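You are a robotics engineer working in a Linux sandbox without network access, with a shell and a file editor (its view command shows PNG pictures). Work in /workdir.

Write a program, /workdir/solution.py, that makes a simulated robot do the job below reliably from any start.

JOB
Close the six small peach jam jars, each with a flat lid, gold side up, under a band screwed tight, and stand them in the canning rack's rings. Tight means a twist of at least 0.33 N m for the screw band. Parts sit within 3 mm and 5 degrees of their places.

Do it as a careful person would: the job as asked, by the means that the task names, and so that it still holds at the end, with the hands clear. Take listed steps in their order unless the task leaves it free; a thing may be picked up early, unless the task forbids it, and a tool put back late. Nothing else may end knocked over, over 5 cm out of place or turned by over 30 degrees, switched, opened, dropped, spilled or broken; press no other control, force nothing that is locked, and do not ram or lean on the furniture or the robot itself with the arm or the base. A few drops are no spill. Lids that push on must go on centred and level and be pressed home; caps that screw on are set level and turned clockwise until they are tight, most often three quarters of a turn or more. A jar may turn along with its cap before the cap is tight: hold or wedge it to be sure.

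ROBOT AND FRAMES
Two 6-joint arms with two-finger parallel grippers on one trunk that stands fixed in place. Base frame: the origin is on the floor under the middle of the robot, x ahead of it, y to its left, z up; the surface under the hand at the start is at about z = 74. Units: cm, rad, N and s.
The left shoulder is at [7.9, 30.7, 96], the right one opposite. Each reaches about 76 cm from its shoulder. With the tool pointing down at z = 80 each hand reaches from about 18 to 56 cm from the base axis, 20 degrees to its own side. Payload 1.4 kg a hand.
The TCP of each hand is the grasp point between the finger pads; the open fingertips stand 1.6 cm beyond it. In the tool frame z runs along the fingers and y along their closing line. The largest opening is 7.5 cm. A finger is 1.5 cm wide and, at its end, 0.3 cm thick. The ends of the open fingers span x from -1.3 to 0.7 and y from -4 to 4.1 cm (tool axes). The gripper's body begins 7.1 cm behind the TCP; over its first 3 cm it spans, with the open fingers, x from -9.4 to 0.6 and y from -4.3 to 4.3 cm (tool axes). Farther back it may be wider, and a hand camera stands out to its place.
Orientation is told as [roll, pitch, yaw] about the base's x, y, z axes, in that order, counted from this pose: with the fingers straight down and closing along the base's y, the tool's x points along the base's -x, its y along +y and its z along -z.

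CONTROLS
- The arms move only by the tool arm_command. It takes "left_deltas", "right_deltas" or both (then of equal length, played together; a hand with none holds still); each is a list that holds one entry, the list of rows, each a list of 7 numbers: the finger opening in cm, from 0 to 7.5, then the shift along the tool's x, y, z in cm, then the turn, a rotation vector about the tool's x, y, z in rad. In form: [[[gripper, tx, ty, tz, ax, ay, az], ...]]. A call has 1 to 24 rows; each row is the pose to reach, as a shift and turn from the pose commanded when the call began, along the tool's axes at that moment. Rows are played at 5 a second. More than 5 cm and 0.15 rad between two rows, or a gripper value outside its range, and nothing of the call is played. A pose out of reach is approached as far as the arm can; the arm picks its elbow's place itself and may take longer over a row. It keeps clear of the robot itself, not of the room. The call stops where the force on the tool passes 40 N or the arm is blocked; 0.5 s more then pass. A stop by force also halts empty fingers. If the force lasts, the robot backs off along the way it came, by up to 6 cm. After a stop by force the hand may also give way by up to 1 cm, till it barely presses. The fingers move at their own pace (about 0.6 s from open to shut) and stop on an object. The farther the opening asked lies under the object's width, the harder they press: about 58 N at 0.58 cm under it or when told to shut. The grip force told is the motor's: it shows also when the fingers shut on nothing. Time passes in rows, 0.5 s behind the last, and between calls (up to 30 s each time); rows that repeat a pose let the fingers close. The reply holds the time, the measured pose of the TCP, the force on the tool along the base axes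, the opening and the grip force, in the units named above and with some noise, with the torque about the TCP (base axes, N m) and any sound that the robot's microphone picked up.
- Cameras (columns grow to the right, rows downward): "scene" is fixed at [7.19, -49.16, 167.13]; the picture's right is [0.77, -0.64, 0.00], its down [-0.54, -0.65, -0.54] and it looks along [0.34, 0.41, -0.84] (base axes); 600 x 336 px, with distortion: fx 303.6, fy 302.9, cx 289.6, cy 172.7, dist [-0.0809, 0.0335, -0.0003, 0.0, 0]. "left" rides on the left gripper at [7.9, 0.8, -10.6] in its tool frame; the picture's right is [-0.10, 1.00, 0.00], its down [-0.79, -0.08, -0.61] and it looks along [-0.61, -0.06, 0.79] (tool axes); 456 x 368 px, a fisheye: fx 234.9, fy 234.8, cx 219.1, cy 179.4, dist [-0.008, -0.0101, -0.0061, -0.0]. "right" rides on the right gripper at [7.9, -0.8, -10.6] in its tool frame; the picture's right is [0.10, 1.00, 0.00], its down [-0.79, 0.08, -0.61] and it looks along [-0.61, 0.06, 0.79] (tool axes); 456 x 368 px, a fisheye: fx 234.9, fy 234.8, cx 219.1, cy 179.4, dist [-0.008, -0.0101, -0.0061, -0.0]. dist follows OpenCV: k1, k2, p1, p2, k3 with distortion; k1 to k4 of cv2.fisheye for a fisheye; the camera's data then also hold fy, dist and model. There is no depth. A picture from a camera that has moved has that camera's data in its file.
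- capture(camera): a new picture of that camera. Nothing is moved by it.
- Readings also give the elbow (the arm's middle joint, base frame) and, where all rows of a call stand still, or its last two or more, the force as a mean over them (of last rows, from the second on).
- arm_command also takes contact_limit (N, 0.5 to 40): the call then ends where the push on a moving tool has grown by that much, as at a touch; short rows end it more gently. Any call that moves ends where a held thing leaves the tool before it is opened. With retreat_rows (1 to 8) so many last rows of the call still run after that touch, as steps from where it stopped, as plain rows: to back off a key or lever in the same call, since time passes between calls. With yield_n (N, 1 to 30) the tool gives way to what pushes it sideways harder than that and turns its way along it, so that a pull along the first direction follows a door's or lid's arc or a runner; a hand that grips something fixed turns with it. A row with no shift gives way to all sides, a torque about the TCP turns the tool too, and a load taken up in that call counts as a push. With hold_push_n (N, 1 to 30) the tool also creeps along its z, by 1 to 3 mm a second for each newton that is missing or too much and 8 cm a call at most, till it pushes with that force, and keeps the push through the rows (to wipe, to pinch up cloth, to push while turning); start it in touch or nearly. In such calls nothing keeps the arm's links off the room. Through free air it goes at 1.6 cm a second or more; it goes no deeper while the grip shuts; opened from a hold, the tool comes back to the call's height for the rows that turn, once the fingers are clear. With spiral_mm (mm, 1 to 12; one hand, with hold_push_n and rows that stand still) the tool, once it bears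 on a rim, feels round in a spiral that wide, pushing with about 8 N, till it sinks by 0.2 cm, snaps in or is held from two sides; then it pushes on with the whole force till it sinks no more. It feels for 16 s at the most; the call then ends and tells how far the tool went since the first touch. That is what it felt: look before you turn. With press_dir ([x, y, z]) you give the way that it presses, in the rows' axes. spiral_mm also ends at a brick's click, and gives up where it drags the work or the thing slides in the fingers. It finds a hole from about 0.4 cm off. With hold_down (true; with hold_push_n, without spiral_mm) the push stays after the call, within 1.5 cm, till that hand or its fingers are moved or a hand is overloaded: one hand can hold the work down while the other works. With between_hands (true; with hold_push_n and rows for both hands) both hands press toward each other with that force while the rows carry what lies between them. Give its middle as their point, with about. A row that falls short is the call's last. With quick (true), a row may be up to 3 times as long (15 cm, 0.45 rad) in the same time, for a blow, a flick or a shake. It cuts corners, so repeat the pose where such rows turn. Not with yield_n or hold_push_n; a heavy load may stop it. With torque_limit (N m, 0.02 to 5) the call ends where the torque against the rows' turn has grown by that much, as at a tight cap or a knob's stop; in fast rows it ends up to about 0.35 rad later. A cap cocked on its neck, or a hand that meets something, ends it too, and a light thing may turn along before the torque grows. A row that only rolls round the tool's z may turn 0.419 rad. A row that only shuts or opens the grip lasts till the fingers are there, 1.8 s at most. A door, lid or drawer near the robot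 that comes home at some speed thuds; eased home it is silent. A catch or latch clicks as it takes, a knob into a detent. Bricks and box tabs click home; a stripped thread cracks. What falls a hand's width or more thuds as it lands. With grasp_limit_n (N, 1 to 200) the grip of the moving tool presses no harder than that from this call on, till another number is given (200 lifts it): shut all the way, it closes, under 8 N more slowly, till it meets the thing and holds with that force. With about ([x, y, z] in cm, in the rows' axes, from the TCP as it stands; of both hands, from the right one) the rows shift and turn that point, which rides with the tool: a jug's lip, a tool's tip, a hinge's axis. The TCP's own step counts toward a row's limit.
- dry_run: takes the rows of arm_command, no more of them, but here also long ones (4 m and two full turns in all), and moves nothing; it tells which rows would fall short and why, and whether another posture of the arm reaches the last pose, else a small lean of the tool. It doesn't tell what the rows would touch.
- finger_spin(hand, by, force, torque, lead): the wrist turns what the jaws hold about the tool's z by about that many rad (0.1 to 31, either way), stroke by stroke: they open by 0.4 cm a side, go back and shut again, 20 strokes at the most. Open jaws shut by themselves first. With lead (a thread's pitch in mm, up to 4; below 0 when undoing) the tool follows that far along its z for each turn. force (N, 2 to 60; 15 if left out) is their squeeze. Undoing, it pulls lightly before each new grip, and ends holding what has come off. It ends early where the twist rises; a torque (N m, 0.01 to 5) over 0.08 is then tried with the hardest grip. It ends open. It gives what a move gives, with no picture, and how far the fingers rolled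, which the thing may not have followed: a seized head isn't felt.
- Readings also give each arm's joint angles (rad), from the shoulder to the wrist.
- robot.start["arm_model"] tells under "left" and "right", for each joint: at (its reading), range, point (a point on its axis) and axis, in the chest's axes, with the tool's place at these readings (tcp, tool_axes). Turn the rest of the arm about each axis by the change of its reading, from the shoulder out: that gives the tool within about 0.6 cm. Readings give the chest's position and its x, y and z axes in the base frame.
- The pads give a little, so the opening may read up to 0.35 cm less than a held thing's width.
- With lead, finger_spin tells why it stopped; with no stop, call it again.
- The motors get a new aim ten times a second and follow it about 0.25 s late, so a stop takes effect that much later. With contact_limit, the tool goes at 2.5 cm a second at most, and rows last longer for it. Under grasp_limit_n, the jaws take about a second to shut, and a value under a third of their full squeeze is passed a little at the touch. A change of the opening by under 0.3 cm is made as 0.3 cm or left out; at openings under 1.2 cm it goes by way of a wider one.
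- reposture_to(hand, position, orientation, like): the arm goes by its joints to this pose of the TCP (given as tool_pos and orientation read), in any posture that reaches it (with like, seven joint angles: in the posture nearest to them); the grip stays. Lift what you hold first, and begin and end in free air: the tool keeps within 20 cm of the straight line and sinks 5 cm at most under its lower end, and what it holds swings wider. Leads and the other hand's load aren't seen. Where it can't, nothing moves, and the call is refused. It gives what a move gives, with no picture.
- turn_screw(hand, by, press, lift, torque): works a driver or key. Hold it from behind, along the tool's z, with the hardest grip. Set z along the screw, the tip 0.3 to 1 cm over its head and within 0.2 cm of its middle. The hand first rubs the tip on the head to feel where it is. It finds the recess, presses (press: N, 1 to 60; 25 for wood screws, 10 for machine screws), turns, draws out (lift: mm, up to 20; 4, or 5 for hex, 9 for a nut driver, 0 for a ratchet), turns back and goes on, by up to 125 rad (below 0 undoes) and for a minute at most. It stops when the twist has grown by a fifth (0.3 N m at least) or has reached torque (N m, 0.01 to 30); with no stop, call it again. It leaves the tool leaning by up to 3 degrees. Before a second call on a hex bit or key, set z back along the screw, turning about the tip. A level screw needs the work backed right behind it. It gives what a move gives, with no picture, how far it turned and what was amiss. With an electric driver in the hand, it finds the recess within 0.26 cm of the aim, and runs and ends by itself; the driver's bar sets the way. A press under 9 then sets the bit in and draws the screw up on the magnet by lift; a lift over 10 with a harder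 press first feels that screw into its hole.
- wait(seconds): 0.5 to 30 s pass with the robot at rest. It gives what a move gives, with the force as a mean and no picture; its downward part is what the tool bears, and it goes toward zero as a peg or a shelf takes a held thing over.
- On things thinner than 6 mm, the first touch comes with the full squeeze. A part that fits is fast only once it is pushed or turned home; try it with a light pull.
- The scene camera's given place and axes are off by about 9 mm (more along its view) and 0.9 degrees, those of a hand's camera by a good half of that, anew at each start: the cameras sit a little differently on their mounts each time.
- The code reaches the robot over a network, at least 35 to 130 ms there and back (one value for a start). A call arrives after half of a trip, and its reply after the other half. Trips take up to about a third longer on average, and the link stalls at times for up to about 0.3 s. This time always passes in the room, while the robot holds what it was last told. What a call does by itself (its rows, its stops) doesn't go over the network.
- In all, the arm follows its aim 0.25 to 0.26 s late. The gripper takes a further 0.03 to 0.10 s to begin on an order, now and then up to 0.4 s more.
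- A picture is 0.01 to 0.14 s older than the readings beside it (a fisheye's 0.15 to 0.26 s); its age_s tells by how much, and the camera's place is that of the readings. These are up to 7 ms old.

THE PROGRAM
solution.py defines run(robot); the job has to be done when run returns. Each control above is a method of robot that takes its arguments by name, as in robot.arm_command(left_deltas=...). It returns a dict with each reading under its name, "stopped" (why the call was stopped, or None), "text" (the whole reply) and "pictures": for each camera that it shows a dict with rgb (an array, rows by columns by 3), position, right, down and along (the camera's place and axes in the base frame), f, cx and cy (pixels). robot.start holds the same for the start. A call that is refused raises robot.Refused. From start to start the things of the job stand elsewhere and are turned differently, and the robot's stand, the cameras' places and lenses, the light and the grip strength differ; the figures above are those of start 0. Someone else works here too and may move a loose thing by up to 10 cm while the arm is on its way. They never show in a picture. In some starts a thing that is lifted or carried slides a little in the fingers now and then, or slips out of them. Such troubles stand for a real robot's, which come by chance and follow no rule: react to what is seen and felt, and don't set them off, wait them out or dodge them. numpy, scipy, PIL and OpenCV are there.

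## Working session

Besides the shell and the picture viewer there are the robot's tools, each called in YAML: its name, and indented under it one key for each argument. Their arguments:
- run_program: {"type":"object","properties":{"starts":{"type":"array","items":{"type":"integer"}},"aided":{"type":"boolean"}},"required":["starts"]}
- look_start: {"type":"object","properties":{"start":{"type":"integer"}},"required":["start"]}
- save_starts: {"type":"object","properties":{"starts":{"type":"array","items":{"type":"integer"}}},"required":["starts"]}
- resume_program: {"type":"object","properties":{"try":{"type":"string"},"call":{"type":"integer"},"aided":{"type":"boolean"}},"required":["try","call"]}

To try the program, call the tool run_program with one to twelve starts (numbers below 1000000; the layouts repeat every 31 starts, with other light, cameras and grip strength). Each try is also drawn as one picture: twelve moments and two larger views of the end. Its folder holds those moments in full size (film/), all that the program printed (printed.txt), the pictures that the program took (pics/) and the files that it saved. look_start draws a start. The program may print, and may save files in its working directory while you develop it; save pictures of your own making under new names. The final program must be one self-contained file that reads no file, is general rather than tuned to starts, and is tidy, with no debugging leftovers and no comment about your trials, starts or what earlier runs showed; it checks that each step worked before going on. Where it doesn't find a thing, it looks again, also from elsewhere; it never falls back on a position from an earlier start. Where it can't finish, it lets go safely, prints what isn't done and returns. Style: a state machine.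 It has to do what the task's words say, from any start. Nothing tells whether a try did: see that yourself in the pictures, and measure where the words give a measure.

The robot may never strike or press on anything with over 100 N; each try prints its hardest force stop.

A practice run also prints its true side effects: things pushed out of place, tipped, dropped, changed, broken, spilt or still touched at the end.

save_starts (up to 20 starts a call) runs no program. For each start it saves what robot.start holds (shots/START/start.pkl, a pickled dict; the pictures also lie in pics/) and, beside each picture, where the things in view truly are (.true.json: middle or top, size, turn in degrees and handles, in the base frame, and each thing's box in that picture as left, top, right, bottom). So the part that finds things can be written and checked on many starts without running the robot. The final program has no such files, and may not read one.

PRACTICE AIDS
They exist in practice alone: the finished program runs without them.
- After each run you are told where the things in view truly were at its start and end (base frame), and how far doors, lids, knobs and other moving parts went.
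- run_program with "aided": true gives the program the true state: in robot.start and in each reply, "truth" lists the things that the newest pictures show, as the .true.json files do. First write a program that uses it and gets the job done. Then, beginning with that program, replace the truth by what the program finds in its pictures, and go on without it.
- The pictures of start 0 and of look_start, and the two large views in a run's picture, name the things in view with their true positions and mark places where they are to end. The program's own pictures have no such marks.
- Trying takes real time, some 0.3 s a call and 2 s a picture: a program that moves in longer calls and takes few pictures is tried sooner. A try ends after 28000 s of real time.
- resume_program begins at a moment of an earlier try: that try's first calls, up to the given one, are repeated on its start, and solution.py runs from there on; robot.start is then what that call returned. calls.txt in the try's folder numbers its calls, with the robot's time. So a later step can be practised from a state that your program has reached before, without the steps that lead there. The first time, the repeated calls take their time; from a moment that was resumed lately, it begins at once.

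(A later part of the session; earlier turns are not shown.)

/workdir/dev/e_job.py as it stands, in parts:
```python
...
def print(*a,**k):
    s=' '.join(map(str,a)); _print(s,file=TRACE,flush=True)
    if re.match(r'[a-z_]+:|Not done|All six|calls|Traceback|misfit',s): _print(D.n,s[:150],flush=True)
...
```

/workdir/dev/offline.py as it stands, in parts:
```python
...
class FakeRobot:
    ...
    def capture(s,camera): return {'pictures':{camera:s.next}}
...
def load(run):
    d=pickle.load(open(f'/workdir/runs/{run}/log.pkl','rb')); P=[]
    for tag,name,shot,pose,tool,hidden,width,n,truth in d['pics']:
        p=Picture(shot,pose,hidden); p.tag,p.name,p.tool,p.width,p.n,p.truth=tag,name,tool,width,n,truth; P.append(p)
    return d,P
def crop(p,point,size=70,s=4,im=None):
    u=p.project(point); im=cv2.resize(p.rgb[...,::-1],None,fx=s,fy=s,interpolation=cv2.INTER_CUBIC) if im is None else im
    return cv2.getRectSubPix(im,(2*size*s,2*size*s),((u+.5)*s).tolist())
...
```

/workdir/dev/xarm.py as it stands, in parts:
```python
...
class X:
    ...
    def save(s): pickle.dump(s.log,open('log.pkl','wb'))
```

```bash
cd /workdir && python - <<'E'
import glob,json,numpy as np
np.set_printoptions(precision=1,suppress=True)
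for s,a,b in ((23,840,900),(23,930,990),(94,295,325),(94,345,365),(94,1190,1216)):
    F=sorted(glob.glob(f'runs/060_start{s}/pics/*.json'),key=lambda f:int(f.split('/')[-1].split('_')[0]))
    print(s,[(f.split('/')[-1][:-5],np.array(json.load(open(f))['position']).round(0).tolist()) for f in F if a<=int(f.split('/')[-1].split('_')[0])<=b])
E
sed -n 822,862p runs/060_start23/calls.txt | awk '{printf "%s:%s:%s ", $1,$2,substr($4,1,1)}'; cat tmp/probe.py
```

```text
23 [('846_left', [26.0, -11.0, 82.0]), ('876_left', [21.0, -2.0, 101.0]), ('878_left', [22.0, -4.0, 94.0]), ('896_left', [19.0, 39.0, 108.0]), ('898_left', [18.0, 57.0, 109.0]), ('900_left', [36.0, 14.0, 106.0])]
23 [('931_right', [31.0, -18.0, 109.0]), ('936_left', [22.0, -4.0, 102.0]), ('938_left', [23.0, -5.0, 96.0]), ('948_left', [30.0, 26.0, 97.0]), ('960_left', [30.0, 25.0, 107.0]), ('962_left', [39.0, 55.0, 99.0]), ('965_left', [39.0, 56.0, 93.0]), ('987_right', [41.0, -20.0, 93.0]), ('989_right', [42.0, -21.0, 87.0])]
94 [('302_left', [45.0, 27.0, 103.0]), ('304_left', [35.0, 36.0, 94.0]), ('307_left', [39.0, 37.0, 89.0]), ('322_left', [28.0, 41.0, 109.0]), ('324_left', [28.0, 58.0, 108.0])]
94 [('345_right', [42.0, -34.0, 106.0]), ('347_right', [29.0, -27.0, 106.0]), ('349_right', [34.0, -20.0, 106.0]), ('351_right', [28.0, -6.0, 105.0]), ('353_right', [39.0, 1.0, 104.0]), ('355_right', [42.0, -11.0, 106.0]), ('357_right', [45.0, -29.0, 104.0]), ('359_right', [41.0, -19.0, 107.0]), ('363_left', [29.0, 50.0, 108.0]), ('365_left', [38.0, 43.0, 109.0])]
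94 [('1196_left', [38.0, 20.0, 106.0]), ('1198_left', [47.0, 56.0, 89.0]), ('1200_left', [51.0, 59.0, 85.0]), ('1214_left', [28.0, 41.0, 109.0]), ('1216_left', [28.0, 58.0, 108.0])]
822:1523.3:a 823:1525.0:a 824:1526.9:a 825:1528.0:a 826:1529.4:a 827:1531.4:a 828:1533.5:a 829:1538.9:a 830:1539.9:a 831:1541.5:a 832:1542.2:c 833:1545.0:a 834:1545.6:c 835:1550.5:a 836:1551.1:c 837:1553.9:a 838:1554.5:c 839:1557.0:a 840:1557.6:c 841:1559.6:a 842:1560.2:c 843:1562.3:a 844:1562.9:c 845:1567.9:a 846:1568.5:c 847:1571.0:a 848:1571.6:c 849:1573.6:a 850:1574.2:c 851:1578.1:a 852:1582.9:a 853:1583.5:c 854:1586.8:a 855:1587.4:c 856:1589.4:a 857:1590.0:c 858:1592.5:a 859:1593.1:c 860:1596.9:a 861:1597.6:c 862:1599.8:a def run(robot):
    s=robot.start
    print({k:s[k] for k in ('time','left_tool_pos','left_orientation','left_contact_force','left_finger_gap','right_tool_pos') if k in s})
    for cam in ('scene','left','right'):
        r=robot.capture(camera=cam)
        for t in r.get('truth',[]):
            c=t['centre']
            if c[1]<-5 or c[2]>84.5 or t['tilt']>2: print(cam,t['name'],c,t['foot_top_z'],t['tilt'])
```

```bash
cd /workdir && python - <<'E'
from PIL import Image, ImageDraw
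L=[(23,'876_left'),(23,'878_left'),(23,'936_left'),(23,'938_left'),(94,'307_left'),(94,'363_left'),(94,'1200_left'),(94,'1216_left')]
M=Image.new('RGB',(4*456,2*300))
for i,(s,n) in enumerate(L):
    t=Image.open(f'runs/060_start{s}/pics/{n}.png').convert('RGB').crop((0,0,456,300)); ImageDraw.Draw(t).text((4,4),f'{s} {n}',fill='yellow'); M.paste(t,(i%4*456,i//4*300))
M.save('tmp/a.png')
E
sed -n 808,832p runs/060_start23/calls.txt | awk '{printf "%s:%s:%s ", $1,$2,substr($4,1,1)}'; ls runs/060_start23/film
```

```text
808:1496.1:a 809:1498.3:a 810:1502.5:a 811:1507.9:a 812:1509.0:a 813:1509.6:c 814:1511.4:a 815:1512.0:c 816:1513.5:a 817:1515.3:a 818:1517.6:a 819:1519.0:a 820:1520.4:a 821:1521.8:a 822:1523.3:a 823:1525.0:a 824:1526.9:a 825:1528.0:a 826:1529.4:a 827:1531.4:a 828:1533.5:a 829:1538.9:a 830:1539.9:a 831:1541.5:a 832:1542.2:c 00_0s.png
01_51s.png
02_133s.png
03_218s.png
04_342s.png
05_535s.png
06_823s.png
07_1013s.png
08_1247s.png
09_1539s.png
10_2100s.png
11_2398s.png
```

View /workdir/tmp/a.png

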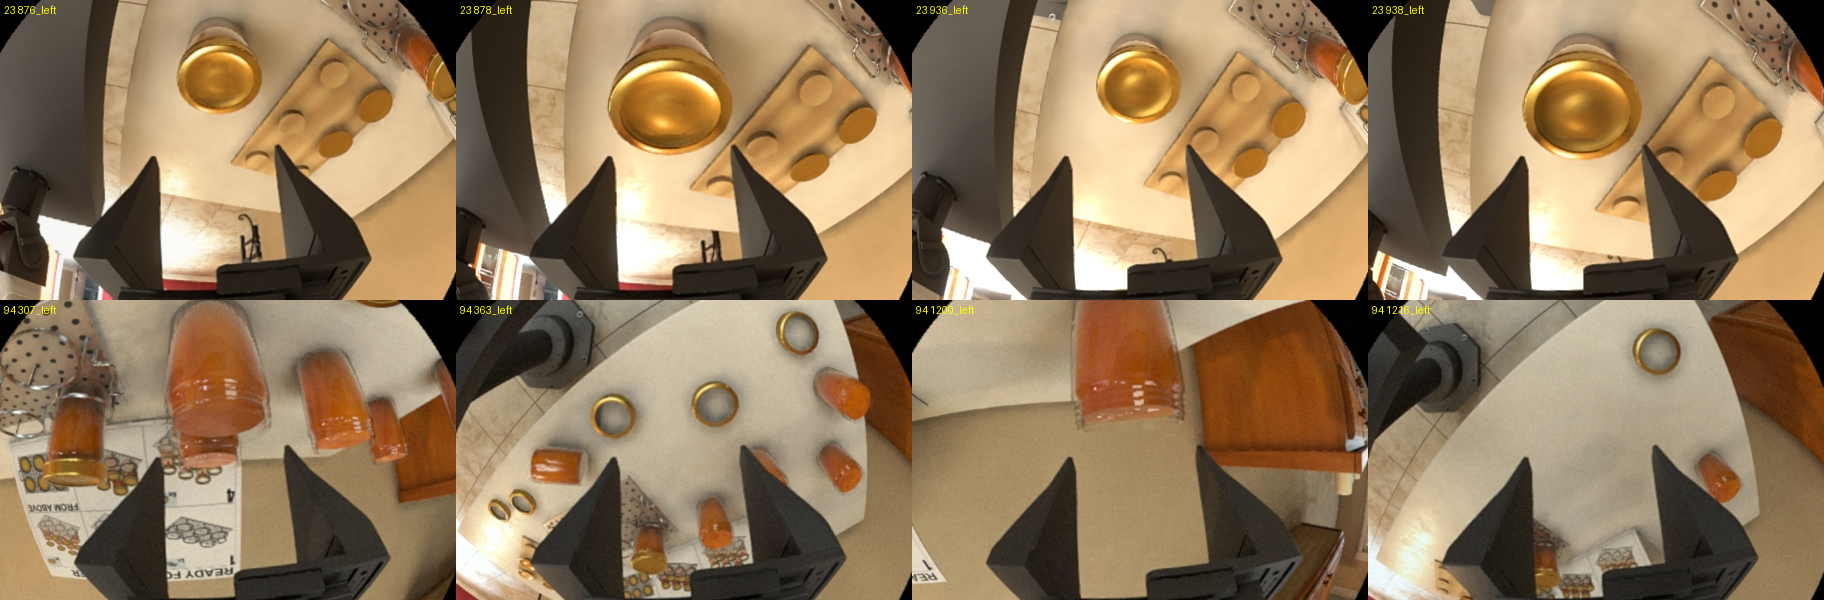

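```bash
cd /workdir && cat > solution.py <<'E'
def run(robot):
    print(robot.start.get("text"))
    for camera in ("scene", "left"):
        robot.capture(camera=camera)
E
```

```text
(no output)
```

resume_program:
  try: "060_start23"
  call: 827
  aided: true

```text
start 23: the program ran to its end; ended at 1532 s after 2 calls; force stops 1, the hardest at 40 N; side effects: none; picture: runs/061_start23/film.png
truly, at the start (base frame, cm): canning rack middle [44.8, 14.2, 75.6], turned -92.0 degrees; small peach jam jar middle [37.7, 52.3, 78.9], turned 42.0 degrees; flat jam lid middle [42.3, -7.2, 76.0], turned 177.0 degrees; small peach jam jar middle [49.9, 62.5, 78.9], turned -3.0 degrees; flat jam lid middle [41.9, -17.2, 76.0], turned 177.0 degrees; small peach jam jar middle [32.6, 40.9, 78.9], turned 171.0 degrees; flat jam lid middle [41.5, -27.2, 76.0], turned 177.0 degrees; small peach jam jar middle [57.2, 49.4, 78.9], turned -28.0 degrees; flat jam lid middle [52.3, -7.7, 76.0], turned 177.0 degrees; small peach jam jar middle [40.2, 69.5, 78.9], turned -88.0 degrees; flat jam lid middle [51.9, -17.7, 76.0], turned 177.0 degrees; small peach jam jar middle [44.0, 40.6, 78.9], turned 154.0 degrees; flat jam lid middle [51.4, -27.7, 76.0], turned 177.0 degrees; screw band middle [27.8, 5.6, 74.8], turned -122.0 degrees; screw band middle [28.0, 17.9, 74.8], turned 26.0 degrees; screw band middle [22.4, -11.6, 74.8], turned 98.0 degrees
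truly, at the end (base frame, cm): canning rack middle [44.7, 14.3, 75.6], turned -92.0 degrees; small peach jam jar middle [49.3, 4.4, 79.4], turned -122.0 degrees; flat jam lid middle [49.3, 4.4, 84.3], turned 109.0 degrees; small peach jam jar middle [49.9, 62.5, 78.9], turned -3.0 degrees; small peach jam jar middle [49.8, 23.9, 79.4], turned 34.0 degrees; small peach jam jar middle [27.9, -10.1, 78.9], turned 142.0 degrees; flat jam lid middle [52.3, -7.7, 76.0], turned 177.0 degrees; flat jam lid middle [51.9, -17.7, 76.0], turned 177.0 degrees; flat jam lid middle [27.9, -10.1, 83.8], turned 108.0 degrees; screw band middle [27.9, -10.1, 83.4], turned 68.0 degrees; screw band middle [49.3, 4.4, 83.9], turned -174.0 degrees; screw band middle [22.9, 53.6, 74.8], turned -65.0 degrees; lid board middle [46.9, -17.5, 74.9], turned -93.0 degrees
time: 1531.4
left_tool_pos: [26.3, -11.8, 88.08]
left_orientation: [0.002, -0.396, -1.061]
left_contact_force: [0.2, -0.5, -0.3]
left_mean force: [0.13, -0.02, -0.6]
left_wrist_torque: [-0.02, -0.02, 0.0]
left_finger_gap: 7.36
left_gripper_force: 0.0
left_joint angles: [1.122, 0.592, 0.0, 1.457, 0.695, 1.595, 0.056]
left_elbow: [13.3, 14.88, 117.9]
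right_tool_pos: [24.16, -51.64, 96.86]
right_orientation: [-0.007, -0.171, -0.892]
right_contact_force: [-0.1, 0.5, 0.1]
right_mean force: [-0.21, 0.33, -0.4]
right_wrist_torque: [0.03, -0.01, 0.02]
right_finger_gap: 7.51
right_gripper_force: 0.0
right_joint angles: [-0.869, 0.049, 0.0, 1.805, 1.117, 1.581, 0.023]
right_elbow: [8.09, -32.51, 122.4]
left joints allow a turn about the tool's z of: [2.094, -1.92]
chest position: [-0.0, -0.01, 96.0]
chest axes: [[1.0, 0.0, 0.0], [0.0, 1.0, 0.0], [0.0, 0.0, 1.0]]
stops so far: 1, the hardest at 40 N
```

```bash
cd /workdir && cp solution.py tmp/probe2.py && cp bak/solution_060.py solution.py && md5sum solution.py && ls runs | tail -2
```

```text
9175be94b156f04130152aadd604f368  solution.py
060_start94
061_start23
```

```bash
cd /workdir && cat > solution.py <<'E'
def run(robot):
    print(robot.start.get("stopped"))
    print(robot.start.get("text"))
    for camera in ("scene", "left", "right"):
        reply = robot.capture(camera=camera)
        print(camera, [(t["name"], t["centre"], t["tilt"]) for t in reply.get("truth", []) if abs(t["centre"][0] - 28) < 4 and abs(t["centre"][1] + 10) < 4])
    reply = robot.wait(seconds=1)
    print({k: reply[k] for k in ("left_tool_pos", "left_contact_force", "left_finger_gap", "left_gripper_force")})
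E
```

```text
(no output)
```

resume_program:
  try: "060_start23"
  call: 824
  aided: true

```text
start 23: the program ran to its end; ended at 1529 s after 4 calls; force stops 1, the hardest at 40 N; side effects: jj band1 is still touched; picture: runs/062_start23/film.png
truly, at the start (base frame, cm): canning rack middle [44.8, 14.2, 75.6], turned -92.0 degrees; small peach jam jar middle [37.7, 52.3, 78.9], turned 42.0 degrees; flat jam lid middle [42.3, -7.2, 76.0], turned 177.0 degrees; small peach jam jar middle [49.9, 62.5, 78.9], turned -3.0 degrees; flat jam lid middle [41.9, -17.2, 76.0], turned 177.0 degrees; small peach jam jar middle [32.6, 40.9, 78.9], turned 171.0 degrees; flat jam lid middle [41.5, -27.2, 76.0], turned 177.0 degrees; small peach jam jar middle [57.2, 49.4, 78.9], turned -28.0 degrees; flat jam lid middle [52.3, -7.7, 76.0], turned 177.0 degrees; small peach jam jar middle [40.2, 69.5, 78.9], turned -88.0 degrees; flat jam lid middle [51.9, -17.7, 76.0], turned 177.0 degrees; small peach jam jar middle [44.0, 40.6, 78.9], turned 154.0 degrees; flat jam lid middle [51.4, -27.7, 76.0], turned 177.0 degrees; screw band middle [27.8, 5.6, 74.8], turned -122.0 degrees; screw band middle [28.0, 17.9, 74.8], turned 26.0 degrees; screw band middle [22.4, -11.6, 74.8], turned 98.0 degrees
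truly, at the end (base frame, cm): canning rack middle [44.7, 14.3, 75.6], turned -92.0 degrees; small peach jam jar middle [49.3, 4.4, 79.4], turned -122.0 degrees; flat jam lid middle [49.3, 4.4, 84.3], turned 109.0 degrees; small peach jam jar middle [49.9, 62.5, 78.9], turned -3.0 degrees; small peach jam jar middle [27.9, -10.1, 78.9], turned 142.0 degrees; flat jam lid middle [52.3, -7.7, 76.0], turned 177.0 degrees; small peach jam jar middle [40.2, 69.5, 78.9], turned -88.0 degrees; flat jam lid middle [51.9, -17.7, 76.0], turned 177.0 degrees; flat jam lid middle [27.9, -10.1, 83.8], turned 108.0 degrees; screw band middle [27.9, -10.1, 83.4], turned 68.0 degrees; screw band middle [49.3, 4.4, 83.9], turned -174.0 degrees; screw band middle [22.9, 53.6, 74.8], turned -65.0 degrees; lid board middle [46.9, -17.5, 74.9], turned -93.0 degrees
stopped in row 7 (left hand): the force on the tool passed its limit at 40 N (the readings are from after the stop); the commanded pose is now the measured one
time: 1526.9
left_tool_pos: [26.32, -12.01, 86.71]
left_orientation: [-0.002, -0.41, -1.059]
left_contact_force: [0.2, -0.4, 0.3]
left_mean force: [0.64, -2.55, 2.92]
left_wrist_torque: [-0.01, 0.0, 0.0]
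left_finger_gap: 7.47
left_gripper_force: 0.0
left_joint angles: [1.124, 0.604, 0.0, 1.499, 0.63, 1.595, 0.059]
left_elbow: [13.3, 14.68, 117.7]
right_tool_pos: [24.15, -51.64, 96.85]
right_orientation: [-0.007, -0.171, -0.892]
right_contact_force: [-0.1, 0.5, 0.1]
right_mean force: [-0.23, 0.63, -0.95]
right_wrist_torque: [0.03, -0.01, 0.02]
right_finger_gap: 7.51
right_gripper_force: 0.0
right_joint angles: [-0.869, 0.049, 0.0, 1.805, 1.117, 1.581, 0.023]
right_elbow: [8.09, -32.51, 122.4]
left joints allow a turn about the tool's z of: [2.094, -1.92]
chest position: [-0.0, -0.01, 96.0]
chest axes: [[1.0, 0.0, 0.0], [0.0, 1.0, 0.0], [0.0, 0.0, 1.0]]
stops so far: 1, the hardest at 40 N
stopped in row 7 (left hand): the force on the tool passed its limit at 40 N (the readings are from after the stop); the commanded pose is now the measured one
scene [('small peach jam jar', [27.9, -10.1, 78.9], 0), ('flat jam lid', [27.9, -10.1, 83.8], 0), ('screw band', [27.9, -10.1, 83.4], 0)]
left [('small peach jam jar', [27.9, -10.1, 78.9], 0), ('flat jam lid', [27.9, -10.1, 83.8], 0), ('screw band', [27.9, -10.1, 83.4], 0)]
right [('small peach jam jar', [27.9, -10.1, 78.9], 0), ('flat jam lid', [27.9, -10.1, 83.8], 0), ('screw band', [27.9, -10.1, 83.4], 0)]
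{'left_tool_pos': [26.31, -11.95, 86.74], 'left_contact_force': [0.7, -0.4, 0.9], 'left_finger_gap': 7.36, 'left_gripper_force': 0.5}
```

```bash
cd /workdir && cp bak/solution_060.py solution.py && md5sum solution.py && ls runs | tail -2
```

```text
9175be94b156f04130152aadd604f368  solution.py
061_start23
062_start23
```

```bash
cd /workdir; ls runs/062_start23/pics | head -20; python - <<'E'
from PIL import Image
import glob
F=[f for f in sorted(glob.glob('runs/062_start23/pics/*.png')) if 'left' in f or 'scene' in f][-2:]; print(F)
I=[Image.open(f).convert('RGB') for f in F]+[Image.open('runs/060_start23/pics/878_left.png').convert('RGB')]
M=Image.new('RGB',(sum(i.width for i in I),368)); x=0
for i in I: M.paste(i,(x,0)); x+=i.width
M.save('tmp/a.png')
E
```

```text
889_scene.json
889_scene.png
890_left.json
890_left.png
891_right.json
891_right.png
['runs/062_start23/pics/889_scene.png', 'runs/062_start23/pics/890_left.png']
```

View /workdir/tmp/a.png

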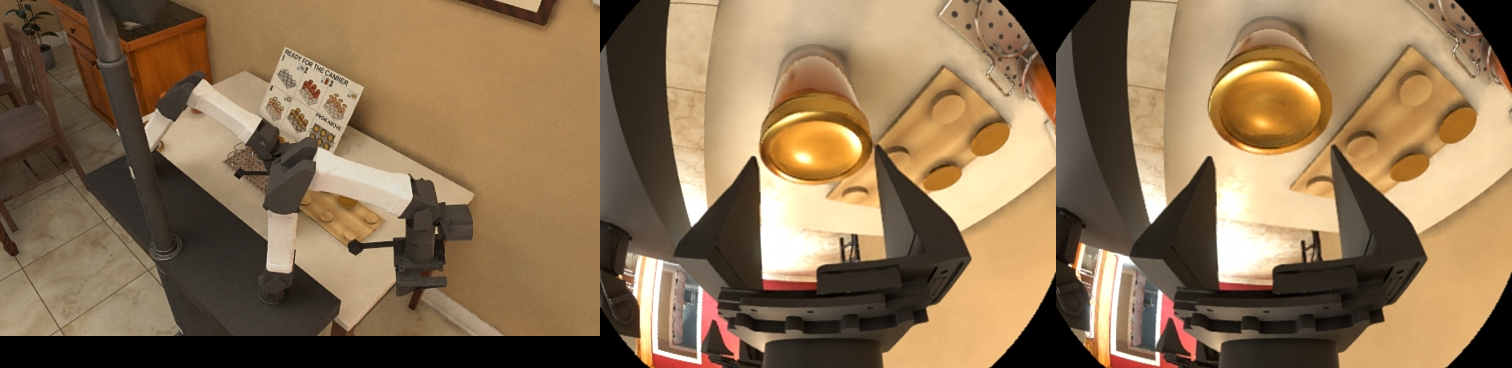

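```bash
cd /workdir && cmp solution.py runs/060_start30/solution.py && echo "same as the tallied program" && python -c "import ast,sys; t=ast.parse(open('solution.py').read()); print(sorted({(n.module if isinstance(n,ast.ImportFrom) else n.names[0].name) for n in ast.walk(t) if isinstance(n,(ast.Import,ast.ImportFrom))}))" && grep -c "open(\|pickle\|truth" solution.py; tail -3 solution.py
```

```text
same as the tallied program
['contextlib', 'cv2', 'dataclasses', 'itertools', 'numpy', 'scipy.ndimage', 'scipy.optimize', 'scipy.spatial', 'scipy.spatial.transform', 'time']
0

def run(robot):
    Job(robot).run()
```

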